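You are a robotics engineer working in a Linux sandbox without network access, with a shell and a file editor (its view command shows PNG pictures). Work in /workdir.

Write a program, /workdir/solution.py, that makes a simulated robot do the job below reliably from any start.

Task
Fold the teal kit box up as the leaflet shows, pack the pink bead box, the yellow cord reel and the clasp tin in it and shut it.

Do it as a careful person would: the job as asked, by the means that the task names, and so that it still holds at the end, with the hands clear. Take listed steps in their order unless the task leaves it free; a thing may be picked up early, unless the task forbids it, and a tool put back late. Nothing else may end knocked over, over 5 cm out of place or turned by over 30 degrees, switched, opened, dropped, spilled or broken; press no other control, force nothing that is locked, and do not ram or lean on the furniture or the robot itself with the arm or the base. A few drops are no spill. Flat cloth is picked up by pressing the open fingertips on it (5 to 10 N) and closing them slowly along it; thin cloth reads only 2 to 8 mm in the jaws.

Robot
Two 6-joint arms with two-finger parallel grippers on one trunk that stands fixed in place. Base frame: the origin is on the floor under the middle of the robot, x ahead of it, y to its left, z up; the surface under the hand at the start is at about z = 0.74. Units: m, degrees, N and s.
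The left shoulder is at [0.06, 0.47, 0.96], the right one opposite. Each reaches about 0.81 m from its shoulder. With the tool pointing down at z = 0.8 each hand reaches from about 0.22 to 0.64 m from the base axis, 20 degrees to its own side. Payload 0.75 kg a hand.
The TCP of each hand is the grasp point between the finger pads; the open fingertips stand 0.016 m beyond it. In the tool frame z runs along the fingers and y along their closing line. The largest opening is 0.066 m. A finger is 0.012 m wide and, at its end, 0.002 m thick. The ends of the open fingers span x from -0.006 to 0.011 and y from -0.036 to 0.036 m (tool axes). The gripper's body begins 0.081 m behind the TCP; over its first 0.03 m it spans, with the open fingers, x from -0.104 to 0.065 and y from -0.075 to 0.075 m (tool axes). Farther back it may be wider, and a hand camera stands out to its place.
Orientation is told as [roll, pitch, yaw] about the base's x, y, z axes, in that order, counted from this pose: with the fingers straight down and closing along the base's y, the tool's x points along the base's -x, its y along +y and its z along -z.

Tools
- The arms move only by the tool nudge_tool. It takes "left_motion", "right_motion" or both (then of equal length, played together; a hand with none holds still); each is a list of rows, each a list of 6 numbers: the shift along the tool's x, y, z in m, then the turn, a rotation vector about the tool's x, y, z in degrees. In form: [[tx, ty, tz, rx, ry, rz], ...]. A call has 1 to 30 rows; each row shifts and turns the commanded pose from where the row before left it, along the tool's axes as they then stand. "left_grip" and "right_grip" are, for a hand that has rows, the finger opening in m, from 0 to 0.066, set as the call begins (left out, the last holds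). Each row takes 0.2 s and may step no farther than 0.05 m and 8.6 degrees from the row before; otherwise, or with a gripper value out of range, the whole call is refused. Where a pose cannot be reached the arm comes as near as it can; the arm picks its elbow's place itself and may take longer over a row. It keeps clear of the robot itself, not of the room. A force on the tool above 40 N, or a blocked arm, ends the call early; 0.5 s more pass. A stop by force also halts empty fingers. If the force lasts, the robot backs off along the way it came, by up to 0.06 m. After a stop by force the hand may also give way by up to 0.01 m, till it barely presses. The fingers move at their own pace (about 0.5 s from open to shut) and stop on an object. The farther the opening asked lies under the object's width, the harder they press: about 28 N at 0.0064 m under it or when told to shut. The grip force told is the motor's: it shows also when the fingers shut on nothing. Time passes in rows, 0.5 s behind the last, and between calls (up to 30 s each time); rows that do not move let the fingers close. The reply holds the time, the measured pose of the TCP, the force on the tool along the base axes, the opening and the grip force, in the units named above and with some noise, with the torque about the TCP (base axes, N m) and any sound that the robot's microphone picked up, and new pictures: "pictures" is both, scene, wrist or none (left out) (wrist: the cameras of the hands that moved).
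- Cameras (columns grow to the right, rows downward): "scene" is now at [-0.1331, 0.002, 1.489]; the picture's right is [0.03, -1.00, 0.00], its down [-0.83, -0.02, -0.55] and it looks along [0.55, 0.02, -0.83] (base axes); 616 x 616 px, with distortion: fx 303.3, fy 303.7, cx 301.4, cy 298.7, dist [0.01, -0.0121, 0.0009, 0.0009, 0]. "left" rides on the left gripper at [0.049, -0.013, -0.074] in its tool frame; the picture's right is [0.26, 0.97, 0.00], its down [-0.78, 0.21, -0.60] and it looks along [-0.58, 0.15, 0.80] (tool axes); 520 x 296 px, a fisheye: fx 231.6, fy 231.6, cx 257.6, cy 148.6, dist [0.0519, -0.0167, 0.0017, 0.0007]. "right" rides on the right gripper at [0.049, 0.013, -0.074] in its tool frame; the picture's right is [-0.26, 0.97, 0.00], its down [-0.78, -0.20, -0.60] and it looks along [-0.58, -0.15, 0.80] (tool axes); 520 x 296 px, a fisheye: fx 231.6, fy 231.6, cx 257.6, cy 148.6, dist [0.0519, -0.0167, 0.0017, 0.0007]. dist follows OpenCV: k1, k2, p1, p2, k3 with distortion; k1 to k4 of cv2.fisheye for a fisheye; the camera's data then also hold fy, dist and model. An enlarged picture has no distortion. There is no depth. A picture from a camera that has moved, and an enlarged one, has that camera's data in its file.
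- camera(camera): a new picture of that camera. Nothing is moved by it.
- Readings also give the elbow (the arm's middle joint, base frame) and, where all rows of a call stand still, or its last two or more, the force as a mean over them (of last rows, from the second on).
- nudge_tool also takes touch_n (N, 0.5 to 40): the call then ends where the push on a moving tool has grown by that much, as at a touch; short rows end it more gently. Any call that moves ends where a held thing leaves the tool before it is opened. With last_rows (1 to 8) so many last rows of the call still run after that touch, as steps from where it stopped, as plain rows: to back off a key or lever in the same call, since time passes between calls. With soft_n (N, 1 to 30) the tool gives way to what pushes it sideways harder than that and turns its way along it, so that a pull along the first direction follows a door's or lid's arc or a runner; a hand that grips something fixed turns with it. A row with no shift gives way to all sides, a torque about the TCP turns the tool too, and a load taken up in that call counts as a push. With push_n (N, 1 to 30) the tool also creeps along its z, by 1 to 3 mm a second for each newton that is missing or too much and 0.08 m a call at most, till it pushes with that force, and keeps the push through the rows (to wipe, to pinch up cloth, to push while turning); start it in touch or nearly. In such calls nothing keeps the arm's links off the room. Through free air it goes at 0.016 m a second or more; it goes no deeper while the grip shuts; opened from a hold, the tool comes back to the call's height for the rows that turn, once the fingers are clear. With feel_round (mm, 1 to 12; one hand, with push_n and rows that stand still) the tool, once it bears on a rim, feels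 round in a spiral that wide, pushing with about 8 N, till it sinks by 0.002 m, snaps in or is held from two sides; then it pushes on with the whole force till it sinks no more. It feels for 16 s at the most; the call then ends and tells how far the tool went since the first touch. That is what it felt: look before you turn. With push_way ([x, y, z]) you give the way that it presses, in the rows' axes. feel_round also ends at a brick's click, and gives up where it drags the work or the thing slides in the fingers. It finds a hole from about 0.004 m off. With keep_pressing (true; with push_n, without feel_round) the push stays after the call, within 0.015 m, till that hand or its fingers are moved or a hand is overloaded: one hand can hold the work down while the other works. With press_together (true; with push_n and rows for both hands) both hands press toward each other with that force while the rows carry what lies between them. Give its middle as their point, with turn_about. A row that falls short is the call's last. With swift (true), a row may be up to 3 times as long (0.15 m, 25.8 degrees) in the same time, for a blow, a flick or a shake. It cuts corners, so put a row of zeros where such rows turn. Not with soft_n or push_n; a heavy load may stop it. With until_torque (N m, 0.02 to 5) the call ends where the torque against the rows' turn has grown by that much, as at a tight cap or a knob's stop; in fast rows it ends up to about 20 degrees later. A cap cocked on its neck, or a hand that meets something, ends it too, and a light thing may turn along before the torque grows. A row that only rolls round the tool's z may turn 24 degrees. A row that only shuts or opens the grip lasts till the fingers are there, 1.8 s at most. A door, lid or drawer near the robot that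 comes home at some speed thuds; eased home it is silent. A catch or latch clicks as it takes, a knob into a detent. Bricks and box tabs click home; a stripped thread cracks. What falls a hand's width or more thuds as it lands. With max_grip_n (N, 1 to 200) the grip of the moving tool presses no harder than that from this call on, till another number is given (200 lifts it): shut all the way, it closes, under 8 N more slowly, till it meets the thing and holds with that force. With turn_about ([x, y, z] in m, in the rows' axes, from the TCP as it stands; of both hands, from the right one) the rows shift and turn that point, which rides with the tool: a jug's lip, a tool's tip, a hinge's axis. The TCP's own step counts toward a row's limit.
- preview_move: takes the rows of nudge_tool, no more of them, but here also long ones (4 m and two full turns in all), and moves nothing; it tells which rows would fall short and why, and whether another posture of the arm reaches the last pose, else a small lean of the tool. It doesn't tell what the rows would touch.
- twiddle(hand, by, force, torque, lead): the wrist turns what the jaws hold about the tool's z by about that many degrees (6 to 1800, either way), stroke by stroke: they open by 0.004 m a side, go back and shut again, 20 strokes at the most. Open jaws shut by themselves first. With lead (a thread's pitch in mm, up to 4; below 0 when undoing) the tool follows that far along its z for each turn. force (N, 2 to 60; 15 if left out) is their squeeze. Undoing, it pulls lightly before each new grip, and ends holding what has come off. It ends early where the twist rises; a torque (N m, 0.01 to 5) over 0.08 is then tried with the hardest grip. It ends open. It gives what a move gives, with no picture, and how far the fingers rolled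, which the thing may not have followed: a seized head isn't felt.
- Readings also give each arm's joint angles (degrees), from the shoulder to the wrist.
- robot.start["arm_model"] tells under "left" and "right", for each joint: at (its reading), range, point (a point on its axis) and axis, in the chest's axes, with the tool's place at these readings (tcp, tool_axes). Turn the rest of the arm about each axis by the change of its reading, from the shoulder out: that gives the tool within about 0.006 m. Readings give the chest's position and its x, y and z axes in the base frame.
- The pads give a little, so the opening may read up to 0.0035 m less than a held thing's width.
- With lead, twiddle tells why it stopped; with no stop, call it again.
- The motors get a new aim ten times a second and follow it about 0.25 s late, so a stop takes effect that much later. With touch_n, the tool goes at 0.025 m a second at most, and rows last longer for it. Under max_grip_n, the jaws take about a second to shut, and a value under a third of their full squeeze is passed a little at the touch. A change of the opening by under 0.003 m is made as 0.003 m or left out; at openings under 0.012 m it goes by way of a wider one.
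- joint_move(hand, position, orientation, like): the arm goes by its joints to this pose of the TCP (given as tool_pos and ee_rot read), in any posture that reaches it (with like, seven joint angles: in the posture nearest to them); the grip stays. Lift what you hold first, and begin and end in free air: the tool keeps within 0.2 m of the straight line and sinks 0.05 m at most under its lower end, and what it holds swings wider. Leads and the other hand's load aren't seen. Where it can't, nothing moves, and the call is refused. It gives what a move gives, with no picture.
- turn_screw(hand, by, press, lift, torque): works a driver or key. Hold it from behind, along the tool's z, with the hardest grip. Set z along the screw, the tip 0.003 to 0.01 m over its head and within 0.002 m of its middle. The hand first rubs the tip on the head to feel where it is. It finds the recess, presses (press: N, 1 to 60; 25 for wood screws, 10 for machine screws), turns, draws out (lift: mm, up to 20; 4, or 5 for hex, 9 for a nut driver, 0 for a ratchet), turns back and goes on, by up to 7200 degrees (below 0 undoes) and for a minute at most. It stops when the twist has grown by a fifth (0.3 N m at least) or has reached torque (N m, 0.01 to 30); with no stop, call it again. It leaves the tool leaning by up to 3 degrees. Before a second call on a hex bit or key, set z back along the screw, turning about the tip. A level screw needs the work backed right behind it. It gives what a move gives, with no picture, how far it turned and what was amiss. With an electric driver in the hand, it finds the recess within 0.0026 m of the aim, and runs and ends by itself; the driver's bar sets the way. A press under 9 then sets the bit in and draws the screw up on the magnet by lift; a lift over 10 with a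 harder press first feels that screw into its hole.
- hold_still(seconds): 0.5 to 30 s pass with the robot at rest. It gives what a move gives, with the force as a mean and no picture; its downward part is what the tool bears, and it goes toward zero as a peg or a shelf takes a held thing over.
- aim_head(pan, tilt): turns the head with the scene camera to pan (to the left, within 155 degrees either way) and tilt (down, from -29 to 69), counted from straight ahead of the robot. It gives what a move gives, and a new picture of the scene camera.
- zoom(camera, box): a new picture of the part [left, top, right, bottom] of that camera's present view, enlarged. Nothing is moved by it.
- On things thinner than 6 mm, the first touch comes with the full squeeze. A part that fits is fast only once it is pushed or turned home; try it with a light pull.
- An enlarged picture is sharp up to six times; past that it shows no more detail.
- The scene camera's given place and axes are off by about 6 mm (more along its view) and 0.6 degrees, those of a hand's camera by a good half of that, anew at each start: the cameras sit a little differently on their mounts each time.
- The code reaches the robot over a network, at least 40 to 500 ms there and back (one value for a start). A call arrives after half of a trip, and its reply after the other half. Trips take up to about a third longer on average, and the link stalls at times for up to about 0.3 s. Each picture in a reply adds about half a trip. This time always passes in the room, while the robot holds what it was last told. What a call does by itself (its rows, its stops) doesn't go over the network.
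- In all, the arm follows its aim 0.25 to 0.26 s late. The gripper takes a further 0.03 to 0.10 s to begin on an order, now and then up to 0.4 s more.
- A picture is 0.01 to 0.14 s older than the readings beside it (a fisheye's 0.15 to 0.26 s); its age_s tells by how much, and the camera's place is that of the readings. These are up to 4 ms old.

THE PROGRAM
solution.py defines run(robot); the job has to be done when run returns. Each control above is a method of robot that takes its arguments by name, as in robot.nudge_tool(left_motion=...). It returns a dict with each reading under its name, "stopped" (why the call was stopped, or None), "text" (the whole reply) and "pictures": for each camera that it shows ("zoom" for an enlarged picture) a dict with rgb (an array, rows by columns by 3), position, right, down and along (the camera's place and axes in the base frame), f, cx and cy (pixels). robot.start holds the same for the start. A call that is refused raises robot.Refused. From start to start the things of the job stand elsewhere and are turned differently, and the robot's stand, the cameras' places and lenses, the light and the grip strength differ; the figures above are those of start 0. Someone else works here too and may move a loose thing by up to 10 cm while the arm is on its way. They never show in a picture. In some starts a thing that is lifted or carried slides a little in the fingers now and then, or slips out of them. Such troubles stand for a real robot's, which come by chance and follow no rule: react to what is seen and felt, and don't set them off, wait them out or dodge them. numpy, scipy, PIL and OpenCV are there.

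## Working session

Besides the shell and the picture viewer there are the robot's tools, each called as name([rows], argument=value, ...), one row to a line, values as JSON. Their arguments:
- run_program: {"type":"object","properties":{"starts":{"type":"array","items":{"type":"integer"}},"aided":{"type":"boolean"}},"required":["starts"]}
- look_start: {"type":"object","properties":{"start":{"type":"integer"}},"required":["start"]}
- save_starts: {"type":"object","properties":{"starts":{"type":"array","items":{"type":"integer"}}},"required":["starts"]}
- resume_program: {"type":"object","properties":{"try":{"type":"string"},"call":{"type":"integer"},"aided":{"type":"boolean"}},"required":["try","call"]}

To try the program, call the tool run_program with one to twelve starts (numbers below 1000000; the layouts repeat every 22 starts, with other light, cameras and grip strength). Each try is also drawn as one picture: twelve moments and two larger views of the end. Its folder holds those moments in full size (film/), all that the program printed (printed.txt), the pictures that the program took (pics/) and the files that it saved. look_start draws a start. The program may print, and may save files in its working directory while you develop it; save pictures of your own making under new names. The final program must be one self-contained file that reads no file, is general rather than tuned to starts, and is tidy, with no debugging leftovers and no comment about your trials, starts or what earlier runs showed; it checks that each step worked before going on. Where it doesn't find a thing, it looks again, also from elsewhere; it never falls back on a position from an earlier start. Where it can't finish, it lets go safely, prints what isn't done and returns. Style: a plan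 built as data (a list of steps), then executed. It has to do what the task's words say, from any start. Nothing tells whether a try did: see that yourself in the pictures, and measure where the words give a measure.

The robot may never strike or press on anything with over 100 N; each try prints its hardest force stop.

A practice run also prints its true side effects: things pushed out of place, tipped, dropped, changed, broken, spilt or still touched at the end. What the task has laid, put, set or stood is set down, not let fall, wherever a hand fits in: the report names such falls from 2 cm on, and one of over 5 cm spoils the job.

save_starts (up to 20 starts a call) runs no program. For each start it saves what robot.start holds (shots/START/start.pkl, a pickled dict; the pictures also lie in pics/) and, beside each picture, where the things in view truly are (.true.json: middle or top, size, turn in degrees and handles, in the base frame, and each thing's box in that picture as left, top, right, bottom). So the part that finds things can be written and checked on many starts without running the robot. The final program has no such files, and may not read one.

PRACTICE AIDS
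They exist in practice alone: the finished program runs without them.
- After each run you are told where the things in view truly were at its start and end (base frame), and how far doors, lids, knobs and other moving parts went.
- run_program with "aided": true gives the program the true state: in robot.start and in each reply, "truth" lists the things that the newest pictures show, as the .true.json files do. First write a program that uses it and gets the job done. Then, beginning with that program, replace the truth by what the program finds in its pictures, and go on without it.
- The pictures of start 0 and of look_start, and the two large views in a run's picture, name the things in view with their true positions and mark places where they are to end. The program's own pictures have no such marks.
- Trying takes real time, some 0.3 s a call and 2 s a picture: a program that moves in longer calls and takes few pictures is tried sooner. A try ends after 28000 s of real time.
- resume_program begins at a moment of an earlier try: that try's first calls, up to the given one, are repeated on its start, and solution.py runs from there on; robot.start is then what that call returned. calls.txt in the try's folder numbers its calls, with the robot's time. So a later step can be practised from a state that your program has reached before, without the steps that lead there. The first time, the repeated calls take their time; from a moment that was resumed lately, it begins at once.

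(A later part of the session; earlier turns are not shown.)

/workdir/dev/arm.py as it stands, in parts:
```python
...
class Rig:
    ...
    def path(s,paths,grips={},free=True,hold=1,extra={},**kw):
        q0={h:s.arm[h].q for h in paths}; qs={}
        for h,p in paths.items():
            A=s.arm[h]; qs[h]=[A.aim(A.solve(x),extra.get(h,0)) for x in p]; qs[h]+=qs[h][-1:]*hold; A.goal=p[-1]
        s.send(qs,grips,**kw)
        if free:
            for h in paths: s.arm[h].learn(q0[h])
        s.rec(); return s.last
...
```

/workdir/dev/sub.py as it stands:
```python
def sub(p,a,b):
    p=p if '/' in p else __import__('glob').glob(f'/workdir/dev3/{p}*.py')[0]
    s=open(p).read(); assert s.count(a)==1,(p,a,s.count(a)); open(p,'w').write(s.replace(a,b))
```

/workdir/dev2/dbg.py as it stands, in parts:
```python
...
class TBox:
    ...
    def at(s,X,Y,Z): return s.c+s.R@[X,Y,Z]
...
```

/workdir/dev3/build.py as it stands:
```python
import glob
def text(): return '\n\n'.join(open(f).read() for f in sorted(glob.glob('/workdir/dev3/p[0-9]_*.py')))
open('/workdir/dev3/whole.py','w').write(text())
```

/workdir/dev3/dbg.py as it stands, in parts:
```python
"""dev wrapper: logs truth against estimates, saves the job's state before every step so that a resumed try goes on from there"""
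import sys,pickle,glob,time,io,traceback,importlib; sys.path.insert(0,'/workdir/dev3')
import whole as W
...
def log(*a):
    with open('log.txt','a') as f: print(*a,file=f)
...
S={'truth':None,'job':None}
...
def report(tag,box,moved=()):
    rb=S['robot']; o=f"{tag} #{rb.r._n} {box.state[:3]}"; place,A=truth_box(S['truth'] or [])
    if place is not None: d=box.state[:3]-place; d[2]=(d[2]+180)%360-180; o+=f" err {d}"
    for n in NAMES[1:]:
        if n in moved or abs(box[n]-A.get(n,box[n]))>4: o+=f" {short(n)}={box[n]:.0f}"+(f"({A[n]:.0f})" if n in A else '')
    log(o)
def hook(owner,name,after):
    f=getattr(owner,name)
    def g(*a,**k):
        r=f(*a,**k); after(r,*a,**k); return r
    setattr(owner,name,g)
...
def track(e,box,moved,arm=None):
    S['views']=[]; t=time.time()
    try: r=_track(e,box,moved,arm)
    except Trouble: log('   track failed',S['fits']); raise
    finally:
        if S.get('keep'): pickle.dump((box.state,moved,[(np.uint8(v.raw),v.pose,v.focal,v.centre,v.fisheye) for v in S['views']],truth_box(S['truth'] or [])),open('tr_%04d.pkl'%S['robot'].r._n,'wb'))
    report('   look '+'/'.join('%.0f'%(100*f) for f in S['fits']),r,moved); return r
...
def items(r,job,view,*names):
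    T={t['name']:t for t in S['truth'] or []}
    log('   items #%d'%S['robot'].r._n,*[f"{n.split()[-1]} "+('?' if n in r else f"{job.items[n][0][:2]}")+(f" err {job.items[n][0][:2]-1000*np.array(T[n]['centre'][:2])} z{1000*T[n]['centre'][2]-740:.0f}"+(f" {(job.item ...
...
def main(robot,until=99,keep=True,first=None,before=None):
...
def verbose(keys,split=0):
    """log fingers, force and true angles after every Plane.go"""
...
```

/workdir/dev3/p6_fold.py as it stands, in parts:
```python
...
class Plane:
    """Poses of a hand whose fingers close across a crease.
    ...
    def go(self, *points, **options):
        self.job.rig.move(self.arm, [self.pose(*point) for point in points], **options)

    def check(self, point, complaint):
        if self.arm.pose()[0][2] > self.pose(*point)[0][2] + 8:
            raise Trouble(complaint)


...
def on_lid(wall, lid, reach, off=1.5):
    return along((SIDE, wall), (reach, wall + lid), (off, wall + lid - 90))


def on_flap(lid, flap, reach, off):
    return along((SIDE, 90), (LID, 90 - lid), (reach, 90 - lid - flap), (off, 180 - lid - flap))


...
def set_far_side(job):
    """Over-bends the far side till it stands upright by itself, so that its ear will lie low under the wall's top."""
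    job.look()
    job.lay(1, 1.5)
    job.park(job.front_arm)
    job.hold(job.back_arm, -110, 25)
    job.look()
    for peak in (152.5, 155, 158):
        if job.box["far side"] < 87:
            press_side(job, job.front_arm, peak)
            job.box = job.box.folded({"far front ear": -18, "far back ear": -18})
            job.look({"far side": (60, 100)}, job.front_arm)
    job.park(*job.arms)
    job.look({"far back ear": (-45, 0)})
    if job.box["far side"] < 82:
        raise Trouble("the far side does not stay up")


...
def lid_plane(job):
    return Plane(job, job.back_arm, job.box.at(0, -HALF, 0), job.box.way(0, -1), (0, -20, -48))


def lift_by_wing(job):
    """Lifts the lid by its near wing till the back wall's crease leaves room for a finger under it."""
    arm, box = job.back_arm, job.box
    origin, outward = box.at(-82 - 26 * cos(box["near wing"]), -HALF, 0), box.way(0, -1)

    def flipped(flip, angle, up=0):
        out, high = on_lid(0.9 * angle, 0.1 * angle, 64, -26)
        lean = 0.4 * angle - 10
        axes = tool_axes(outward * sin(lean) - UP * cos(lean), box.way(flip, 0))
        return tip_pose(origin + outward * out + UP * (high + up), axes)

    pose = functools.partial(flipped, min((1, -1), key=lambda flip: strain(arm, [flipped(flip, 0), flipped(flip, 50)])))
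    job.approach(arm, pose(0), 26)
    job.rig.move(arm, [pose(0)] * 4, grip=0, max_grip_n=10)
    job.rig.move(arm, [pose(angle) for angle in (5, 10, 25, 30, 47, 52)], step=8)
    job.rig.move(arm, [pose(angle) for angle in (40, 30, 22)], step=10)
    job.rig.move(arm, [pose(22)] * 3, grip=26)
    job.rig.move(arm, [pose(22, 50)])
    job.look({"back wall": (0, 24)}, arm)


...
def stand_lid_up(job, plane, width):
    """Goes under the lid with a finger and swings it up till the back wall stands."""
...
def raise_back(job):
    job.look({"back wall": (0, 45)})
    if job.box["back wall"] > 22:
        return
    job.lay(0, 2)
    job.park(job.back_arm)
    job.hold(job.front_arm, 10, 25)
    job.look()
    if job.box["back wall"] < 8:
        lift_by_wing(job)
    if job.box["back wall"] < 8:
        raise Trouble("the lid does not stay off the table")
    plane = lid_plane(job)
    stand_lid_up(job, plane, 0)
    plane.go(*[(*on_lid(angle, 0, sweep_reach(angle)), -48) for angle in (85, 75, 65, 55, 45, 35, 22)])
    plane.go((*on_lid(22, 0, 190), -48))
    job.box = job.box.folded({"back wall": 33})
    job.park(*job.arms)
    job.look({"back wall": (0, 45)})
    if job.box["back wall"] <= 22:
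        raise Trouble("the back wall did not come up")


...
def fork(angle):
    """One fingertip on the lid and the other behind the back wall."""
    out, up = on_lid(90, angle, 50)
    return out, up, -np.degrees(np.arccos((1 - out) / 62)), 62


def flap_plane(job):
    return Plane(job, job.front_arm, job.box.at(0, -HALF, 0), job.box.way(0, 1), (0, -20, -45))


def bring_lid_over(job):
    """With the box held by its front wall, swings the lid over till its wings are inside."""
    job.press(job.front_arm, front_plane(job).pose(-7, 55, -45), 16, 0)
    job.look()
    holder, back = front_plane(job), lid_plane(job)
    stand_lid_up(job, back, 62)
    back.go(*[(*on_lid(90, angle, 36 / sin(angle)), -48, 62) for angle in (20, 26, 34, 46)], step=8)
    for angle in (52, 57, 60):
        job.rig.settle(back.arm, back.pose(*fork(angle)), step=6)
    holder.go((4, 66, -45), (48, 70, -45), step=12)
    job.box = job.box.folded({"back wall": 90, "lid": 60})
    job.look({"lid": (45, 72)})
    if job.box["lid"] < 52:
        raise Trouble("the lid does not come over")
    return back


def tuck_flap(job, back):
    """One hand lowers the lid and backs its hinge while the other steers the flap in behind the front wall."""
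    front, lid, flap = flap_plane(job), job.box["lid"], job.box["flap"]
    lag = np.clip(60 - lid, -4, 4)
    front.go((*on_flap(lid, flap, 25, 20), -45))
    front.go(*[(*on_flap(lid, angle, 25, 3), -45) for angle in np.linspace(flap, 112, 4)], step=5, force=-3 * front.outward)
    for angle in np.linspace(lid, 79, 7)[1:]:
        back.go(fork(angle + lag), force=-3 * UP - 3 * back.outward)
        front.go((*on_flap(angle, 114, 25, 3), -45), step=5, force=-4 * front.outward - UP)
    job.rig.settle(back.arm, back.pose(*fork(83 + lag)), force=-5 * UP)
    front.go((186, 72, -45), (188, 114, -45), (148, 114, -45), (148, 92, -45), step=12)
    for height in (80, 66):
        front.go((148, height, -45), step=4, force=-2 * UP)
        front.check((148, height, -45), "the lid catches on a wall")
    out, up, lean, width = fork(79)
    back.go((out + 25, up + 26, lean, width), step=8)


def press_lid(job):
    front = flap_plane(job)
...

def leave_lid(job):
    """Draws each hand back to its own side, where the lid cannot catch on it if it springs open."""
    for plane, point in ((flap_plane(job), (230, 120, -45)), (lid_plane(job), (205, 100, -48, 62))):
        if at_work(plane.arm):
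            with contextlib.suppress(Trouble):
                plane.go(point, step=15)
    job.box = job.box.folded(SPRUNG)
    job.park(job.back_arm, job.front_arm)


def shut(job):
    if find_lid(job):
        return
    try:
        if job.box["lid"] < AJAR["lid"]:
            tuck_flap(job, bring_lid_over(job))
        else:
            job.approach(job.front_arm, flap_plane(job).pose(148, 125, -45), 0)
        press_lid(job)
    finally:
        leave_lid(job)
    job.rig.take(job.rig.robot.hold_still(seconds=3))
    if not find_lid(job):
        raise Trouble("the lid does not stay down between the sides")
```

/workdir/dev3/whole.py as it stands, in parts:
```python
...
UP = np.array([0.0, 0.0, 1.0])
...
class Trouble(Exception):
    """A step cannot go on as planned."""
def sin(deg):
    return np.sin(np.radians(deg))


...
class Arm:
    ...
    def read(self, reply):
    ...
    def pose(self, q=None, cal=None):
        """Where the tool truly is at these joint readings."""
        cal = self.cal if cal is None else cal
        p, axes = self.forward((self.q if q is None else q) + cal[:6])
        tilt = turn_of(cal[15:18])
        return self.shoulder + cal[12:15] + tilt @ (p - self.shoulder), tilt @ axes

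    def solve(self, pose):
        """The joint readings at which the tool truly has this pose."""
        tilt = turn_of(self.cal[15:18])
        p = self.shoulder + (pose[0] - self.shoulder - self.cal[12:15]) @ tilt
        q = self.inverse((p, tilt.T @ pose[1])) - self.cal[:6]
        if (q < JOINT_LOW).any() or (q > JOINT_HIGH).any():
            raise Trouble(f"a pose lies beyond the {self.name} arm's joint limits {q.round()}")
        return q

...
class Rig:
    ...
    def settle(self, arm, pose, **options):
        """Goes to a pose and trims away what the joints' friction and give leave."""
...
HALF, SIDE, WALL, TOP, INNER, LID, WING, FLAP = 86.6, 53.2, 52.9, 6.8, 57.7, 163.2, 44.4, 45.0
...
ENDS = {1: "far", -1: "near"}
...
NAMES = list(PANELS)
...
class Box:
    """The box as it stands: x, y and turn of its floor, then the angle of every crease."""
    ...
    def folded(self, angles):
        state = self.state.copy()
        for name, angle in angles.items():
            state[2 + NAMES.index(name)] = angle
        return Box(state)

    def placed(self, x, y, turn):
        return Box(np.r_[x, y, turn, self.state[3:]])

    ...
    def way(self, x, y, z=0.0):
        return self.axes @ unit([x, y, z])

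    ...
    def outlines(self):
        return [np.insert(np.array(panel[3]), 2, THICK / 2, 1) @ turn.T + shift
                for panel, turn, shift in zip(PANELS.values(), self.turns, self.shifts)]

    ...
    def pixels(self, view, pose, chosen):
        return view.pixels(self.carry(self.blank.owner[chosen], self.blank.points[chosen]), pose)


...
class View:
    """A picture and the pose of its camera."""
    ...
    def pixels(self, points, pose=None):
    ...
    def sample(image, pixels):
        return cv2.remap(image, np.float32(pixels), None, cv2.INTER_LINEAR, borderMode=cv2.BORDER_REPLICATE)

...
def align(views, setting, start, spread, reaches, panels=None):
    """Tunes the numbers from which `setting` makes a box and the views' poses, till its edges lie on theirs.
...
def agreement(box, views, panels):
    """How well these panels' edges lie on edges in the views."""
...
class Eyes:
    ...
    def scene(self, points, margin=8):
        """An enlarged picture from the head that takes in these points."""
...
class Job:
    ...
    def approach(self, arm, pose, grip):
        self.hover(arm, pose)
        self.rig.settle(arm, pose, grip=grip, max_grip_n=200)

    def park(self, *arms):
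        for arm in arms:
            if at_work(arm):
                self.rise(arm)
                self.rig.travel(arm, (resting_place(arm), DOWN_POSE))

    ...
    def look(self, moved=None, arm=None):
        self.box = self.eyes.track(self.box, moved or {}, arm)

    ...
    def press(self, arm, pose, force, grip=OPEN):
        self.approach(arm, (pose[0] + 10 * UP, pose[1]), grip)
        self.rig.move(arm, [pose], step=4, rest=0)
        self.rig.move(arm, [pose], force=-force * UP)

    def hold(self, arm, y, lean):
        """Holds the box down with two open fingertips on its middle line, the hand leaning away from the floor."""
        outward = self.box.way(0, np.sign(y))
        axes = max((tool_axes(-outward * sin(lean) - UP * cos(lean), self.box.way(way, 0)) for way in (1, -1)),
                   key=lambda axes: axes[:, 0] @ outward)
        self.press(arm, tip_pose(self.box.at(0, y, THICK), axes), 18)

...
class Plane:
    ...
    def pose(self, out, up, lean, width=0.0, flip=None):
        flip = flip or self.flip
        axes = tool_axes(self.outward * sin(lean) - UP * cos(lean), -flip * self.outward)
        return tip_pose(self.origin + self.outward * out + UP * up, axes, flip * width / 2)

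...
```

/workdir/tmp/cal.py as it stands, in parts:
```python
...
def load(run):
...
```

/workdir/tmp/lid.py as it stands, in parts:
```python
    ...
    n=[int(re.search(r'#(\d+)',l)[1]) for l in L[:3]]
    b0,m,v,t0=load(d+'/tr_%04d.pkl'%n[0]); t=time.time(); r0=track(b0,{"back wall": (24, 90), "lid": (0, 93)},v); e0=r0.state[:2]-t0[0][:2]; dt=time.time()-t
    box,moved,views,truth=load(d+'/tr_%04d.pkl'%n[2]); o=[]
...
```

View /workdir/tmp/a.png

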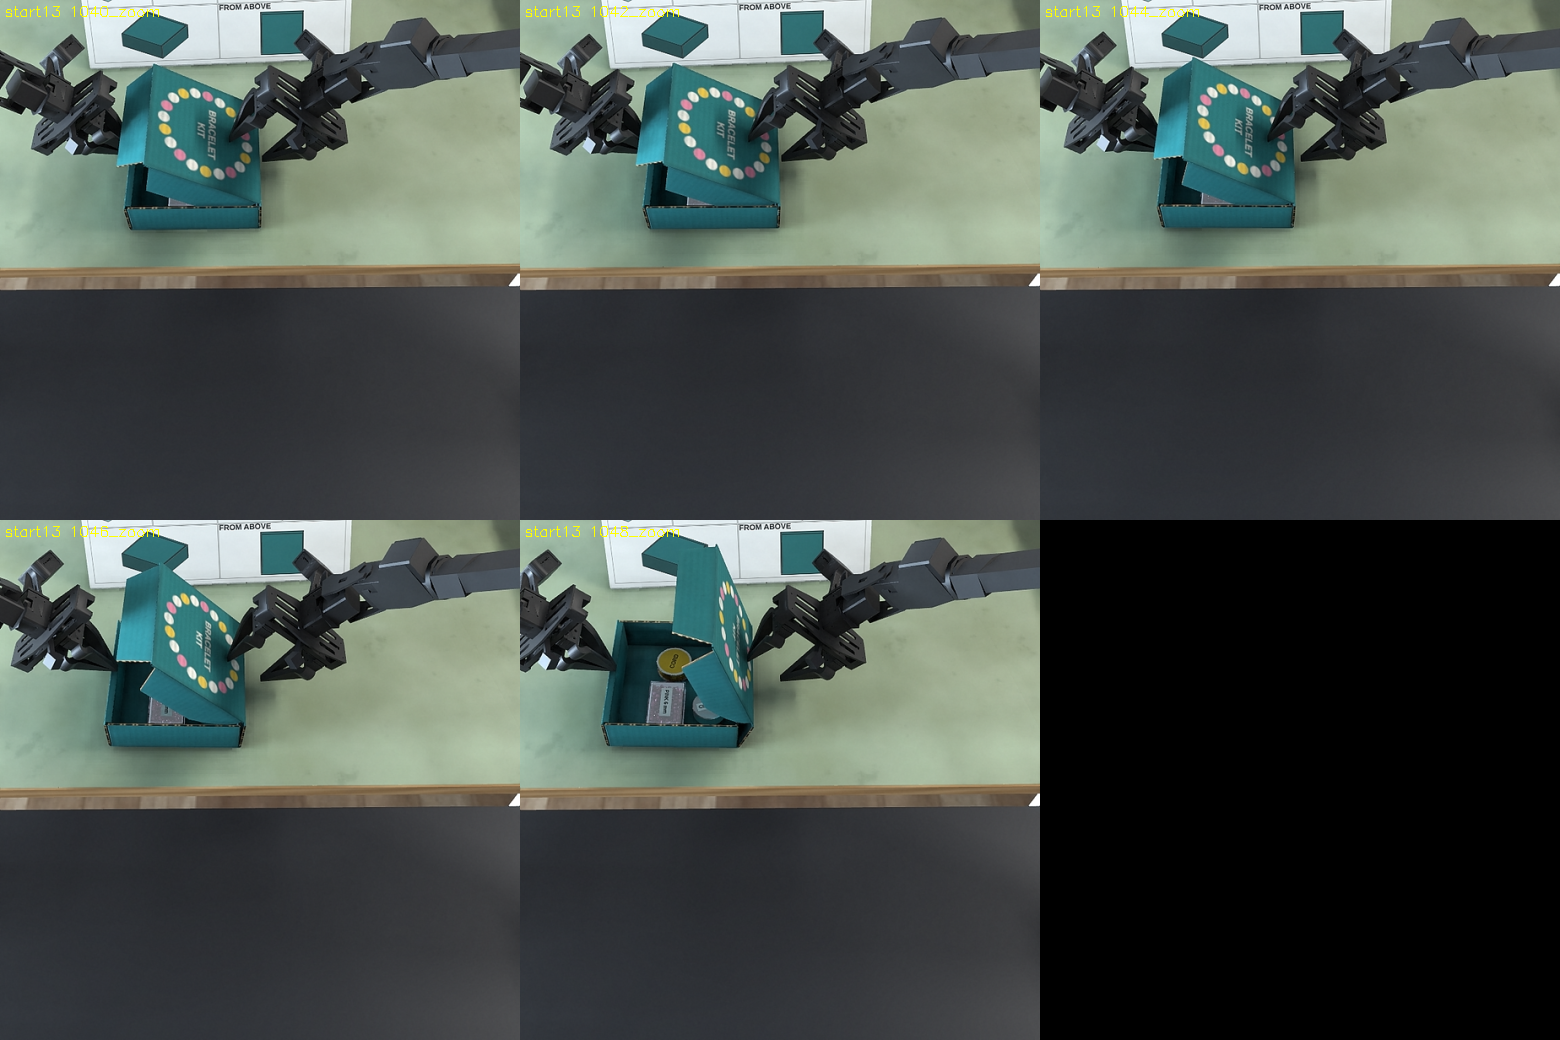

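```bash
cd /workdir && sed -n '/=== 7/,/=== 10/p' runs/083_start7/log.txt | cut -c1-160; python3 - <<'E'
import pickle,glob
for s in (7,10,8,3,11):
    o=[]
    for f in sorted(glob.glob(f'runs/083_start{s}/tr_*.pkl')):
        st,mv,v,T=pickle.load(open(f,'rb')); a=T[1].get('near back ear')
        if a and a>20:
            x=(round(a),round(T[1].get('near side',0)))
            if not o or o[-1][1]!=x: o.append((f[-8:-4],x))
    print(s,o[:12])
E
grep -h -A4 "=== 17" runs/08[3]*/log.txt runs/079*/log.txt | grep -c . ; grep -h "look.* lid=[4-7][0-9]" runs/083*/log.txt runs/079*/log.txt | cut -c1-110
```

```text
=== 7 fold the back ears in #430 t=543 real=741
   look 98 #431 [411.   84.5  -1. ] err [0.  4.3 0.3] fbe=-14
   look 97 #432 [411.   84.5  -1. ] err [-0.1  4.3  0.3] nbe=0
   slide left want [ -7.3 -32.6] got [ -8.2 -32.9] right want [ -2.5 -32.7] got [ -3.8 -33.3] goal [411.   84.5]
   find #451 [405.9  50.6  -0.6] err [-0.1  4.4  0. ]
   look 88 #456 [406.   50.5  -0.6] err [0.2 4.9 0.2]
   look 85/52 #472 [405.5  50.8  -0.6] err [-0.1  4.4  0.4] fs=87(85)
   look 87/49 #474 [405.5  50.9  -0.6] err [-0.1  4.5  0.4] fbe=87(87)
   look 80/58 #489 [405.3  51.1  -0.7] err [-0.1  4.7  0.3] ns=80(79)
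   look 81/64 #491 [405.3  51.1  -0.7] err [-0.1  4.7  0.3] nbe=86(85)
## done: fold the back ears in
=== 8 check that the work area is clear #496 t=628 real=793
   items #497 box [518. 394.] err [0. 4.] z10 1deg reel [686. 306.] err [-2.  7.] z10 tin [ 392. -452.] err [4. 7.] z9
## done: check that the work area is clear
=== 9 fold the front wall up and lock the inner wall #498 t=630 real=796
   look 81 #506 [399.2  52.4  -0.9] err [0.4 4.8 0.3] ns=91(91)
   look 76/51 #514 [401.6  52.   -1.2] err [0.4 4.8 0.2] fw=46(44) wt=8(1) iw=13(21)
    > #524 stopped in row 2 (left hand): the held thing left the tool; the commanded pose is now the measured one
    > #529 stopped in row 2 (left hand): the held thing left the tool; the commanded pose is now the measured one
   look 95 #542 [406.7  54.5  -0.4] err [0.7 4.3 0.2] fw=94(90) wt=90(78) iw=90(101)
## done: fold the front wall up and lock the inner wall
=== 10 fold the far wing up #543 t=699 real=839
7 [('0489', (85, 79)), ('0506', (85, 91)), ('0548', (74, 90)), ('0560', (74, 89)), ('0917', (76, 88)), ('0940', (80, 88)), ('0987', (84, 88))]
10 [('0451', (86, 78)), ('0467', (86, 91)), ('0508', (80, 90)), ('0860', (86, 89)), ('0952', (90, 0))]
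8 [('0463', (87, 80)), ('0478', (87, 92)), ('0520', (79, 91)), ('0733', (85, 89)), ('0813', (87, 89)), ('0826', (90, 0))]
3 [('0483', (88, 75)), ('0499', (88, 91)), ('0540', (81, 90)), ('0845', (85, 89)), ('0870', (86, 89)), ('0971', (88, 89)), ('0986', (90, 0))]
11 [('0504', (87, 78)), ('0520', (87, 91)), ('0562', (86, 90)), ('0823', (87, 90)), ('0926', (90, 0))]
107
   look 54 #952 [394.2  64.5   0.2] err [ 4.5 -6.8 -0.8] lid=55(54) fbe=86(90) nbe=85(90)
   look 70 #926 [396.3  61.9   0.7] err [ 0.3 -0.8 -0.6] lid=58(57)
   look 29 #975 [398.7  65.3  -2.3] err [  6.7 -57.7  -3. ] wt=90(94) iw=90(85) bw=90(72) lid=55(36)
   look 54 #925 [408.2  65.   -0.5] err [-0.1  4.3  0.5] lid=59(58) flap=70(65)
   look 64 #960 [411.4  57.   -0.6] err [ 0.4 -2.2  0.7] bw=59 lid=45
   look 64 #967 [411.4  57.1  -0.6] err [ 0.4 -2.1  0.7] bw=59 lid=45
   look 63 #973 [411.6  57.1  -0.6] err [ 0.3 -2.3  0.5] lid=45(56)
   look 22 #986 [417.1  55.   -0.2] err [ -0.3 -74.2   0.3] bw=90(53) lid=59(57)
   look 66 #1021 [418.1 128.1   0.3] err [-0.1 -2.   0.3] bw=59 lid=48 flap=70(28)
   look 66 #1028 [418.2 128.    0.3] err [-0.1 -2.1  0.3] bw=59 lid=48 flap=70(28)
   look 65 #1035 [418.3 128.    0.3] err [ 0.1 -2.1  0.3] lid=48(57)
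   look 24 #1049 [423.8 127.8   2.4] err [  2.8 -80.    0.5] iw=90(86) bw=90(53) lid=47(57)
   look 55 #897 [397.7  61.8  -1.1] err [-3.9 -0.5 -0.1] lid=55(55)
   look 74 #1060 [403.6  62.8  -0.1] err [ 0.6 -0.5 -0.1] iw=90(85) lid=60(59) nbe=85(90)
   look 72 #888 [398.   55.1  -2. ] err [ 2.4 -3.6 -0.3] lid=60(59) nbe=84(90)
   look 72 #1049 [410.   62.4  -0.3] err [ 1.4 -0.3  0.1] lid=55(54) fbe=85(90)
   look 60 #986 [401.6  57.4  -1.1] err [-2.4 -3.9 -0.4] lid=55(54) fbe=86(90)
   look 60 #826 [407.   59.6  -3. ] err [-1.  -0.1  0.3] lid=58(57)
   look 51 #984 [395.7 -62.7 181.3] err [ 0.7 -2.3 -0.7] lid=53(52)
   look 43 #929 [394.7  57.    0.6] err [ 3.4 -9.7 -0.4] lid=58(58)
   look 47 #1070 [389.2  63.   -0.6] err [ 1.2 -3.7  0.7] lid=55(55) fbe=85(90)
   look 45 #918 [394.1  64.3   1.5] err [ 3.1 -5.4  0.2] lid=58(58)
   look 44 #1027 [399.4  72.7   0.5] err [-0.6 -1.3  0.5] wt=90(86) lid=54(54)
   look 43 #912 [405.2  56.4  -0.5] err [-2.1 -2.6  0.5] lid=57(57)
   look 55 #916 [405.   63.6  -1. ] err [-4.  -3.7 -0.3] lid=60(59)
   look 46 #1291 [408.5  58.1  -1.1] err [1.5 0.5 0.2] wt=90(80) iw=90(99) lid=54(54) fbe=86(90)
```

```bash
cd /workdir && cat tmp/reg.py | head -30; cat > tmp/lid4.py <<'E'
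import sys,pickle,glob,time; sys.path.insert(0,'/workdir/dev3')
from whole import *
np.set_printoptions(precision=1,suppress=True,linewidth=200)
def mk(raw,pose,f,c,fish):
    v=View(dict(rgb=raw,right=pose[1][:,0],down=pose[1][:,1],along=pose[1][:,2],position=pose[0]/1000,f=f[0],fy=f[1],cx=c[0],cy=c[1])); v.fisheye=fish; return v
for f in sorted(glob.glob('runs/0[78]*/tr_*.pkl')):
    if f[5:8]<'079': continue
    import os
    if int(f[-8:-4])<780 and f[5:8]<'084': continue
    st,mv,vs,T=pickle.load(open(f,'rb'))
    if mv!={'lid':(45,72)}: continue
    views=[mk(*v) for v in vs]; box=Box(st); poses=[v.pose for v in views]; allp=list(range(len(NAMES)))
    t=time.time()
    trials=[box.placed(*(box.middle+box.way(0,1)*s)[:2],box.turn).folded({'lid':a}) for s in range(-4,17,2) for a in np.arange(45,73,1.5)]
    b=max(trials,key=lambda b:agreement(b,views,allp))
    n,fits=align(views,lambda n:(b.placed(*n[:3]).folded({'lid':n[3]}),poses),np.r_[b.state[:3],b['lid']],np.array([5,3,2,4.]),(6,3,2))
    prev=sorted(glob.glob(f[:-11]+'tr_*.pkl')); prev=prev[prev.index(f)-1]; s0,_,_,T0=pickle.load(open(prev,'rb'))
    print(f[5:],'before',(st[:3]-T[0])[:2],'static',(st[:2]-T0[0][:2]),'grid',(b.state[:2]-T[0][:2]),'fit',(n[:2]-T[0][:2]),'lid %.1f (%.1f)'%(n[3],T[1].get('lid',0)),fits*100,'%.1fs'%(time.time()-t))
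E
python3 tmp/lid4.py
```

```text
# regression of Eyes.track on recorded looks: reg.py <runprefix> <tag> [filter]
import sys,os; os.environ['OMP_NUM_THREADS']='1'; sys.path.insert(0,'/workdir/tmp')
from tr import *
import multiprocessing as mp, collections
cv2.setNumThreads(1)
def one(f):
    box,moved,views,(pl,A)=load(f)
    if pl is None: return
    try: r=track(box,moved,views)
    except Trouble: return f,'FAIL',np.full(3,99.),{}
    d=r.state[:3]-pl; d[2]=(d[2]+180)%360-180
    return f,'+'.join(m.split()[-1] if m.split()[-1] in('side','ear','wing') else m for m in moved)+'/%d'%len(views),d,{m:r[m]-A[m] for m in moved if m in A}
if __name__=='__main__':
    fs=sorted(glob.glob(f'/workdir/runs/{sys.argv[1]}*/tr_*.pkl'))
    R=[r for r in mp.Pool(2).map(one,fs,4) if r]; base={}
    for run in {os.path.dirname(r[0]) for r in R}: base[run]=np.median([r[2] for r in R if os.path.dirname(r[0])==run],0)
    G=collections.defaultdict(list)
    for f,k,d,a in R: G[k].append((f[14:-4],d-base[os.path.dirname(f)],list(a.values()) or [0]))
    for k,g in sorted(G.items()):
        D=np.array([x[1] for x in g]); a=np.array([max(x[2],key=abs) for x in g]); w=np.argmax(abs(D[:,:2]).max(1)); v=np.argmax(abs(a))
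        print(f'{k:26} n={len(g):3} mean {D.mean(0)} max {abs(D).max(0)} {g[w][0][4:]} ang mean {a.mean():.1f} sd {a.std():.1f} max {a[v]:.0f} {g[v][0][4:]}')
079_start1/tr_0984.pkl before [0.7 1.2] static [ 1.1 -2.1] grid [ 0.8 -2.8] fit [ 0.8 -3. ] lid 52.3 (51.7) [52.] 1.5s
079_start12/tr_0929.pkl before [  4.9 -10.8] static [ 3.8 -5.7] grid [ 4.9 -4.8] fit [ 3.5 -5. ] lid 58.8 (58.3) [59.9] 1.5s
079_start19/tr_1070.pkl before [ 2.3 -2.2] static [2.3 0.9] grid [2.4 1.8] fit [1.4 2.4] lid 55.2 (54.9) [54.5] 1.5s
079_start2/tr_0918.pkl before [ 4.4 -7.3] static [ 3.2 -2. ] grid [ 4.4 -1.3] fit [ 3.1 -0.9] lid 58.7 (58.0) [68.6] 1.5s
079_start4/tr_1027.pkl before [ 0.2 -2.7] static [0.  2.3] grid [0.2 3.3] fit [-0.5  3.9] lid 54.0 (54.0) [57.4] 1.5s
079_start5/tr_0912.pkl before [-1.4 -4. ] static [-1.9  0.6] grid [-1.3  2. ] fit [-1.9  2.3] lid 57.6 (57.3) [55.] 1.5s
079_start6/tr_0916.pkl before [-3.8 -6.7] static [-4.2 -4.1] grid [-3.8 -4.7] fit [-3.7 -3.7] lid 59.8 (58.9) [69.] 1.5s
079_start7/tr_1291.pkl before [1.9 3.7] static [1.7 4.3] grid [1.9 5.7] fit [1.7 5.8] lid 54.5 (54.3) [57.5] 1.5s
083_start10/tr_0952.pkl before [  8.3 -11.1] static [ 7.4 -4.2] grid [ 8.3 -7.1] fit [ 4.6 -6.8] lid 55.0 (54.2) [55.4] 1.5s
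083_start11/tr_0926.pkl before [ 2.7 -6.6] static [ 0.9 -0.2] grid [ 2.5 -0.6] fit [ 0.4 -0.8] lid 58.4 (57.2) [70.2] 1.5s
083_start13/tr_0975.pkl before [  7.8 -62. ] static [ 5.2 -1.6] grid [  7.7 -56. ] fit [  6.7 -57.5] lid 59.1 (35.6) [28.6] 1.5s
083_start14/tr_0925.pkl before [ 2.5 -1.1] static [1.6 1.3] grid [2.5 2.9] fit [-0.1  4.3] lid 58.6 (58.5) [55.] 1.5s
083_start14/tr_0986.pkl before [ -5.8 -72.1] static [ 0.3 -2.3] grid [ -5.8 -76.1] fit [ -7.6 -77.1] lid 55.6 (56.7) [2.1] 1.6s
083_start14/tr_1049.pkl before [ -2.7 -79.8] static [ 0.1 -2.1] grid [ -2.6 -83.8] fit [  1.8 -83.9] lid 59.9 (56.7) [15.2] 1.6s
083_start15/tr_0897.pkl before [-3.  -6.4] static [-3.8 -1.6] grid [-2.8 -0.4] fit [-3.9 -0.5] lid 55.0 (54.9) [55.7] 1.6s
083_start16/tr_1060.pkl before [ 1.5 -1.2] static [ 1.3 -0.1] grid [ 1.5 -1.2] fit [ 0.6 -0.5] lid 59.5 (58.8) [74.2] 1.6s
083_start18/tr_0888.pkl before [ 3.2 -3.5] static [ 3. -1.] grid [ 3.2 -3.5] fit [ 2.4 -3.6] lid 60.0 (58.9) [72.4] 1.6s
083_start21/tr_1049.pkl before [ 2.6 -4.9] static [2.  0.5] grid [ 2.6 -0.9] fit [ 1.4 -0.3] lid 54.8 (54.1) [72.1] 1.6s
083_start3/tr_0986.pkl before [ -3.1 -11. ] static [-3.3 -5.1] grid [-2.9 -5. ] fit [-2.4 -3.9] lid 54.9 (54.5) [60.3] 1.6s
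083_start8/tr_0826.pkl before [-0.3 -3.8] static [-0.5  1.1] grid [-0.1  0.2] fit [-0.9 -0.1] lid 57.8 (57.1) [60.1] 1.5s
084_start14/tr_0027.pkl before [ 2.5 -1.4] static [0.9 1.5] grid [2.5 2.6] fit [0.3 4.2] lid 56.7 (56.5) [59.8] 1.6s
085_start13/tr_0022.pkl before [ 6.7 -7.1] static [ 6.5 -1.2] grid [6.5 0.9] fit [4.8 0.3] lid 57.4 (56.9) [71.8] 1.6s
```

```bash
cd /workdir && python3 - <<'E'
import sys,re; sys.path.insert(0,'dev')
from sub import sub
s=open('dev3/p6_fold.py').read()
a=s.index('def flap_plane(job):'); b=s.index('def leave_lid(job):')
s=s[:a]+'''def flap_plane(job):
    return Plane(job, job.front_arm, job.box.at(0, -HALF, 0), job.box.way(0, 1), (0, -20, -45))


def bring_lid_over(job):
    """With the flat of a finger holding the box by its front wall, swings the lid over till its wings are inside."""
    front = flap_plane(job)
    job.press(front.arm, front.pose(155, 54, -58), 16, 0)
    job.look()
    back = lid_plane(job)
    stand_lid_up(job, back, 62)
    back.go(*[(*on_lid(90, angle, 36 / sin(angle)), -48, 62) for angle in (20, 26, 34, 46)], step=8)
    for angle in (52, 57, 60):
        job.rig.settle(back.arm, back.pose(*fork(angle)), step=6)
    front.go((157, 65, -58), (190, 72, -52), (221, 72, -45), step=12)


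def follow_lid(job):
    """Measures the half shut lid; tells how far the box has slid forward under it."""
    box = job.box.folded({"back wall": 90, "lid": 60})
    view = job.eyes.scene(np.vstack(box.outlines()), 16)

    def setting(numbers):
        return box.placed(*box.at(*numbers[:2], 0)[:2], box.turn + numbers[2]).folded({"lid": numbers[3]}), [view.pose]

    trials = itertools.product([0], range(-8, 17, 2), [0], np.arange(45, 72, 1.5))
    rough = max(trials, key=lambda numbers: agreement(setting(numbers)[0], [view], None))
    numbers, fits = align([view], setting, rough, np.array([5, 3, 2, 4.0]), (6, 3, 2))
    if fits[0] < 0.38 or numbers[3] < 49:
        raise Trouble("the lid does not come over")
    job.box = setting(numbers)[0]
    return numbers[1]


def tuck_flap(job):
    """One hand lowers the lid and backs its hinge while the other steers the flap in; tells whether it went in."""
    slid = follow_lid(job)
    front, back, lid, flap = flap_plane(job), lid_plane(job), job.box["lid"], job.box["flap"]
    lag = np.clip(60 - lid - 0.6 * slid, -4, 4)
    front.go((*on_flap(lid, flap, 26, 20), -45))
    front.go(*[(*on_flap(lid, angle, 26, 3), -45) for angle in np.linspace(flap, 119, 4)], step=5, force=-3 * front.outward)
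    for angle in np.linspace(lid, 79, 7)[1:]:
        back.go(fork(angle + lag), force=-4 * UP - 3 * back.outward)
        front.go((*on_flap(angle, 120, 26, 3), -45), step=5, force=-4 * front.outward - UP)
    job.rig.settle(back.arm, back.pose(*fork(83 + lag)), force=-5 * UP)
    front.go((186, 72, -45), (221, 72, -45), step=12)
    beyond_wall = np.array([job.box.at(x, HALF + 15, SIDE) for x in range(-60, 61, 6)])
    view = job.eyes.scene(beyond_wall, 20)
    if (View.sample(view.teal, view.pixels(beyond_wall)[None]) > 20).mean() < 0.3:
        return True
    job.rig.settle(back.arm, back.pose(*fork(60)), step=4)
    return False


def take_lid_over(job):
    """The front hand takes over holding the lid down, and the back hand lets go."""
    front = flap_plane(job)
    front.go((188, 114, -45), (148, 114, -45), (148, 92, -45), step=12)
    for height in (80, 66):
        front.go((148, height, -45), step=4, force=-2 * UP)
        front.check((148, height, -45), "the lid catches on a wall")
    out, up, lean, width = fork(79)
    lid_plane(job).go((out + 25, up + 26, lean, width), step=8)


def press_lid(job):
    front = flap_plane(job)
    for height in (66, 58, 53):
        front.go((148, height, -45), step=4, force=-3 * UP)
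    front.check((148, 51, -45), "the lid does not go down")
    front.go((148, 75, -45), step=12)


'''+s[b:]
open('dev3/p6_fold.py','w').write(s)
sub('p6','''            tuck_flap(job, bring_lid_over(job))
''','''            bring_lid_over(job)
            if not any(tuck_flap(job) for _ in range(3)):
                raise Trouble("the flap does not go in")
            take_lid_over(job)
''')
sub('p6','''def lift_by_wing(job):''','''def nudge_ear(job, way):
    """Pushes a back ear off the back wall, which it would keep from rising."""
    plane = Plane(job, job.back_arm, job.box.at(42 * way, -HALF, 0), job.box.way(0, -1), (0, -30))
    job.approach(plane.arm, plane.pose(38, 20, -30), 0)
    plane.go((-26, 20, -30), (38, 20, -30), step=10)


def lift_by_wing(job):''')
sub('p6','''    job.hold(job.front_arm, 10, 25)
    job.look()
''','''    job.hold(job.front_arm, 10, 25)
    for way, side in ENDS.items():
        job.look({f"{side} back ear": (54, 100)})
        if job.box[f"{side} back ear"] < 83:
            nudge_ear(job, way)
            job.box = job.box.folded({f"{side} back ear": 88})
            job.park(job.back_arm)
''')
sub('p1',''' joint limits {q.round()}")''',''' joint limits")''')
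E
cat >> dev3/dbg.py <<'E'
hook(W,'follow_lid',lambda r,job:report('   follow %.0f slid %.1f'%(100*S['fits'][0],r),job.box,['lid']))
hook(W,'tuck_flap',lambda r,job:log('   tucked',r))
E
python3 dev3/build.py; cat > tmp/ear.py <<'E'
import sys,os; sys.path.insert(0,'/workdir/tmp')
from tr import *
import re
for d in sorted(glob.glob('/workdir/runs/083*')):
    L=open(d+'/log.txt').read()
    if '=== 13' not in L: continue
    n=int(re.findall(r'look \S+ #(\d+)',L[L.index('=== 13'):])[1]); box,moved,views,(pl,A)=load(d+'/tr_%04d.pkl'%n)
    print(d[-7:],[(round(track(box,{e:(54,100)},views)[e]),A.get(e)) for e in('far back ear','near back ear')])
E
python3 tmp/ear.py
```

```text
start10 [(85, 84.9), (80, 79.7)]
start11 [(88, 88.0), (81, 85.8)]
start13 [(86, 86.3), (81, 85.3)]
start14 [(87, 86.9), (81, 85.1)]
start15 [(86, 85.5), (80, 79.9)]
start16 [(84, 83.8), (81, 84.8)]
start18 [(85, 85.2), (83, 84.4)]
start21 [(84, 83.8), (83, 84.1)]
_start3 [(85, 84.8), (80, 81.4)]
_start7 [(86, 86.1), (74, 73.6)]
_start8 [(86, 86.4), (79, 78.7)]
```

```bash
cd /workdir && cat > solution.py <<'E'
import sys; sys.path.insert(0,'/workdir/dev3')
import dbg
def run(robot):
    dbg.verbose(['back wall','lid','lid flap','left back ear','right back ear'])
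    dbg.W.ATTEMPTS=2
    dbg.main(robot)
E
```

```text
(no output)
```

resume_program(try="083_start7", call=897, aided=true)

```text
start 7: the program ran to its end; ended at 1396 s after 161 calls; force stops 4, the hardest at 46 N; side effects: none; picture: runs/091_start7/film.png
truly, at the start (base frame, m): teal kit box middle [0.493, 0.036, 0.741], turned -179.0 degrees; pink bead box middle [0.445, 0.3, 0.75], turned 83.0 degrees; teal kit box inside top [0.493, 0.034, 0.743], turned -179.0 degrees; yellow cord reel middle [0.688, 0.299, 0.75], turned 67.0 degrees; clasp tin middle [0.388, -0.459, 0.749], turned -107.0 degrees; teal kit box right lid wing middle [0.396, -0.191, 0.741], turned to 0.0 degrees (shut 90.0, open 0.0); teal kit box right back ear middle [0.383, -0.079, 0.741], turned to 0.0 degrees (shut 90.0, open 0.0); teal kit box lid middle [0.498, -0.186, 0.741], turned to 0.0 degrees (shut 90.0, open 0.0); teal kit box back wall middle [0.496, -0.078, 0.741], turned to -0.0 degrees (shut 90.0, open 0.0); teal kit box right front ear middle [0.377, 0.146, 0.741], turned to -0.0 degrees (shut 90.0, open 0.0); teal kit box inner wall middle [0.489, 0.208, 0.741], turned to -0.0 degrees (shut 90.0, open 0.0); teal kit box wall top middle [0.489, 0.179, 0.741], turned to -0.0 degrees (shut 90.0, open 0.0); teal kit box lid flap middle [0.501, -0.289, 0.741], turned to 0.0 degrees (shut 90.0, open 0.0); teal kit box front wall middle [0.49, 0.149, 0.741], turned to -0.0 degrees (shut 90.0, open 0.0); teal kit box right side middle [0.38, 0.033, 0.741], turned to -0.0 degrees (shut 90.0, open 0.0); teal kit box left lid wing middle [0.601, -0.187, 0.741], turned to 0.0 degrees (shut 90.0, open 0.0)
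truly, at the end (base frame, m): teal kit box middle [0.408, 0.058, 0.741], turned 179.0 degrees; teal kit box inside top [0.408, 0.056, 0.743], turned 179.0 degrees; teal kit box wall top middle [0.409, 0.141, 0.795], turned to 89.8 degrees (shut 90.0, open 0.0); teal kit box right front ear middle [0.352, 0.142, 0.768], turned to 89.6 degrees (shut 90.0, open 0.0); teal kit box front wall middle [0.409, 0.145, 0.768], turned to 89.5 degrees (shut 90.0, open 0.0); teal kit box inner wall middle [0.409, 0.137, 0.768], turned to 89.4 degrees (shut 90.0, open 0.0); teal kit box lid flap middle [0.409, 0.133, 0.766], turned to 85.4 degrees (shut 90.0, open 0.0)
truly, parts that move: teal kit box right lid wing turns from 90 (shut) to 0 (open) degrees: 0 at the start, 0 to 159.3 on the way, 88.6 at the end; teal kit box right back ear turns from 90 (shut) to 0 (open) degrees: 0 at the start, -12.4 to 165 on the way, 89.5 at the end; teal kit box lid turns from 90 (shut) to 0 (open) degrees: 0 at the start, -1.6 to 94.4 on the way, 94.4 at the end; teal kit box back wall turns from 90 (shut) to 0 (open) degrees: -0 at the start, -0.6 to 90.5 on the way, 87.9 at the end; teal kit box right front ear turns from 90 (shut) to 0 (open) degrees: -0 at the start, -12.2 to 166.4 on the way, 89.6 at the end; teal kit box inner wall turns from 90 (shut) to 0 (open) degrees: -0 at the start, -0 to 112.6 on the way, 89.4 at the end; teal kit box wall top turns from 90 (shut) to 0 (open) degrees: -0 at the start, -0.6 to 97.2 on the way, 89.8 at the end; teal kit box lid flap turns from 90 (shut) to 0 (open) degrees: 0 at the start, 0 to 135.5 on the way, 85.4 at the end
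```

```bash
cd /workdir; cut -c1-150 runs/091*/log.txt | grep -v "items\|way "
```

```text
resumed /workdir/runs/083_start7/job_0898.pkl
=== 13 fold the back wall up #2 t=1134 real=1
   look 85 #3 [411.2  56.3   0.2] err [0.4 3.9 0.4] wt=90(78) iw=90(101) bw=-0(0) nbe=86(74)
   look 84 #10 [411.6  55.1   0.3] err [0.  4.5 0.6] wt=90(78) iw=90(101) fbe=86(86) nbe=86(74)
   look 85 #11 [411.8  55.1   0.3] err [0.2 4.5 0.6] wt=90(78) iw=90(101) nbe=74(74)
  #14 aim [38 20] f1=[36.6 19.4] f2=[36.6 19.4] a=-30 w=0 F=[-2. -2.] bw=0 lid=-0 rbe=85 [4.5 1. ]
   look 77/44 #25 [410.9  56.1   0.2] err [-0.5  4.5  0.5] wt=90(78) iw=90(101) bw=8(10)
  #29 aim [206.2   9.1] f1=[208.3   7.4] f2=[208.3   7.4] a=-48 w=0 F=[1. 2.] lid=-2 lf=69 lbe=86 rbe=85
  #30 aim [-21.8 176.6] f1=[-23.1 175.5] f2=[-23.1 175.5] a=-48 w=0 F=[ 4. -0.] bw=90 lid=10 lf=69 [4.5 1. ]
  #31 aim [189.7  76.5] f1=[190.   75.4] f2=[190.   75.4] a=-48 w=0 F=[-0.  1.] lid=-0 lf=69 lbe=87 rbe=85
  #32 aim [226.1  91.2] f1=[226.9  89.9] f2=[226.9  89.9] a=-48 w=0 F=[-1. -2.] bw=31 lf=69 lbe=87 rbe=85 [3.5 1. ]
   look 76 #37 [409.2  59.8   0.1] err [0.2 5.1 0.1] wt=90(78) iw=90(101) bw=29
## done: fold the back wall up
=== 14 pack the pink bead box #38 t=1195 real=46
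   look 76 #40 [409.2  59.7   0.1] err [0.2 5.  0.1] wt=90(78) iw=90(101)
## done: pack the pink bead box
=== 15 pack the yellow cord reel #58 t=1230 real=65
   look 77 #60 [409.2  59.7   0.1] err [0.2 5.  0.1] wt=90(78) iw=90(101)
## done: pack the yellow cord reel
=== 16 pack the clasp tin #80 t=1266 real=86
   look 77 #82 [409.2  59.7   0.1] err [0.2 5.  0.1] wt=90(78) iw=90(101)
## done: pack the clasp tin
=== 17 shut the lid #101 t=1306 real=109
   find #103 [408.6  57.1  -0.7] err [-0.4  2.4 -0.7] wt=90(78) iw=90(101)
   look 80 #104 [409.1  59.8  -0.1] err [ 0.1  5.1 -0.1] wt=90(78) iw=90(101) bw=30 lid=-1(-1)
    > #110 heard: click, click
   look 86 #111 [409.1  59.2  -0.1] err [0.3 4.8 0.4]
  #115 aim [189.9  82.2] f1=[190.3  80. ] f2=[232.   34.4] a=-48 w=62 F=[1. 1.] lid=-1 lf=69
  #116 aim [-21.8 176.6] f1=[-20.1 174.3] f2=[ 21.1 128.7] a=-48 w=61 F=[ 4. -0.] lid=10 lf=69
  #117 aim [-35.   90.5] f1=[-35.4  94.6] f2=[ 5.6 48.5] a=-48 w=62 F=[0. 4.] bw=90 lid=41 lf=69 lbe=90 rbe=90 [4.6 1. ]
  #124 aim [221  72] f1=[221.1  69.7] f2=[221.1  69.7] a=-45 w=0 F=[-0. -3.] bw=90 lid=59 lf=69 lbe=90 rbe=90 [-4.2  1. ]
   follow 61 slid 1.7 #125 [408.5  60.9  -0.3] err [-0.5  4.9  0.4] lid=59(59)
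  #126 aim [172.8 137.7] f1=[171.1 136.1] f2=[171.1 136.1] a=-45 w=0 F=[ 0. -2.] bw=90 lid=59 lf=69 lbe=90 rbe=90 [-4.3  1. ]
  #127 aim [143.9 112.7] f1=[142.  114.9] f2=[142.  114.9] a=-45 w=0 F=[5. 1.] bw=90 lid=60 lf=119 lbe=90 rbe=90 [-4.3  1. ]
  #128 aim [-43.6  79.3] f1=[-43.1  78. ] f2=[ 1.6 35.1] a=-44 w=62 F=[10. 10.] bw=90 lid=61 lf=126 lbe=90 rbe=90 [4.3 1. ]
  #129 aim [146.5 104.2] f1=[143.  106.9] f2=[143.  106.9] a=-45 w=0 F=[3. 3.] bw=90 lid=62 lf=125 lbe=90 rbe=90 [-4.3  1. ]
  #130 aim [-44.9  76.7] f1=[-44.6  76.7] f2=[ 1.3 35.5] a=-42 w=62 F=[9. 7.] bw=90 lid=62 lf=126 lbe=90 rbe=90 [3.3 1. ]
  #131 aim [149.1  95.7] f1=[145.3  97.8] f2=[145.3  97.8] a=-46 w=0 F=[2. 2.] bw=90 lid=66 lf=125 lbe=90 rbe=90 [-3.3  1. ]
  #132 aim [-46.1  74.1] f1=[-45.5  74.5] f2=[ 1.4 34.4] a=-41 w=62 F=[6. 7.] bw=90 lid=66 lf=126 lbe=90 rbe=90 [3.3 1. ]
  #133 aim [151.3  87. ] f1=[148.1  88.2] f2=[148.1  88.2] a=-45 w=0 F=[2. 2.] bw=90 lid=69 lf=122 lbe=90 rbe=90 [-3.3  1. ]
  #134 aim [-47.2  71.3] f1=[-46.2  71.9] f2=[ 1.8 33.2] a=-39 w=62 F=[6. 7.] bw=90 lid=69 lf=123 lbe=90 rbe=90 [3.3 1. ]
  #135 aim [152.9  78.1] f1=[149.6  79.1] f2=[149.6  79.1] a=-45 w=0 F=[2. 1.] bw=90 lid=72 lf=123 lbe=90 rbe=90 [-4.3  1. ]
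  #136 aim [-48.1  68.6] f1=[-47.5  69.1] f2=[ 1.1 31.7] a=-38 w=61 F=[7. 6.] bw=90 lid=72 lf=124 lbe=90 rbe=90 [4.3 1. ]
  #137 aim [154.   69.2] f1=[151.2  70.3] f2=[151.2  70.3] a=-45 w=0 F=[2. 1.] bw=90 lid=76 lf=123 lbe=90 rbe=90 [-4.3  1. ]
  #138 aim [-48.8  65.8] f1=[-48.7  66.3] f2=[ 0.7 29.9] a=-36 w=61 F=[8. 7.] bw=90 lid=76 lf=124 lbe=90 rbe=90 [3.3 1. ]
  #139 aim [154.6  60.3] f1=[152.8  60.6] f2=[152.8  60.6] a=-45 w=0 F=[3. 1.] bw=90 lid=79 lf=122 lbe=90 rbe=90 [-3.3  1. ]
  #143 aim [221  72] f1=[219.5  70.3] f2=[219.5  70.3] a=-45 w=0 F=[-2. -2.] bw=88 lid=90 lf=90 lbe=90 rbe=90 [-3.3  1. ]
   tucked True
  #145 aim [148  92] f1=[145.9  93.4] f2=[145.9  93.4] a=-45 w=0 F=[1. 1.] bw=88 lid=91 lf=88 lbe=90 rbe=90 [-3.3  1. ]
  #146 aim [148  80] f1=[147.4  79.4] f2=[147.4  79.4] a=-45 w=0 F=[-1.  1.] bw=88 lid=92 lf=88 lbe=90 rbe=90 [-3.3  1. ]
  #147 aim [148  66] f1=[147.2  64.1] f2=[147.2  64.1] a=-45 w=0 F=[-0.  1.] bw=88 lid=92 lf=88 lbe=90 rbe=90 [-3.3  1. ]
  #148 aim [-23.8  91.7] f1=[-24.7  87.1] f2=[25.  50.6] a=-36 w=62 F=[-3. -1.] bw=88 lid=92 lf=88 lbe=90 rbe=90 [3.3 1. ]
  #149 aim [148  66] f1=[147.2  63.6] f2=[147.2  63.6] a=-45 w=0 F=[-1.  0.] bw=88 lid=92 lf=88 lbe=90 rbe=90 [-3.3  1. ]
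  #150 aim [148  58] f1=[147.5  55.7] f2=[147.5  55.7] a=-45 w=0 F=[1. 3.] bw=88 lid=93 lf=87 lbe=90 rbe=90 [-3.3  1. ]
  #151 aim [148  53] f1=[147.2  52. ] f2=[147.2  52. ] a=-45 w=0 F=[1. 5.] bw=88 lid=94 lf=86 lbe=90 rbe=90 [-3.3  1. ]
  #152 aim [148  75] f1=[147.2  69.5] f2=[147.2  69.5] a=-45 w=0 F=[-2. -2.] bw=88 lid=94 lf=85 lbe=90 rbe=90 [-3.3  1. ]
  #153 aim [230 120] f1=[229.5 119.3] f2=[229.5 119.3] a=-45 w=0 F=[-0. -2.] bw=88 lid=94 lf=85 lbe=90 rbe=90 [-3.3  1. ]
  #154 aim [205 100] f1=[203.9  94.7] f2=[245.7  49.3] a=-47 w=62 F=[-1. -1.] lid=94 lf=85
   find #161 [407.7  64.2  -0.4] err [-0.2  6.5  0.3]
   misfit 0.98
   misfit 0.95
## done: shut the lid
=== end #162 t=1396 real=189
```

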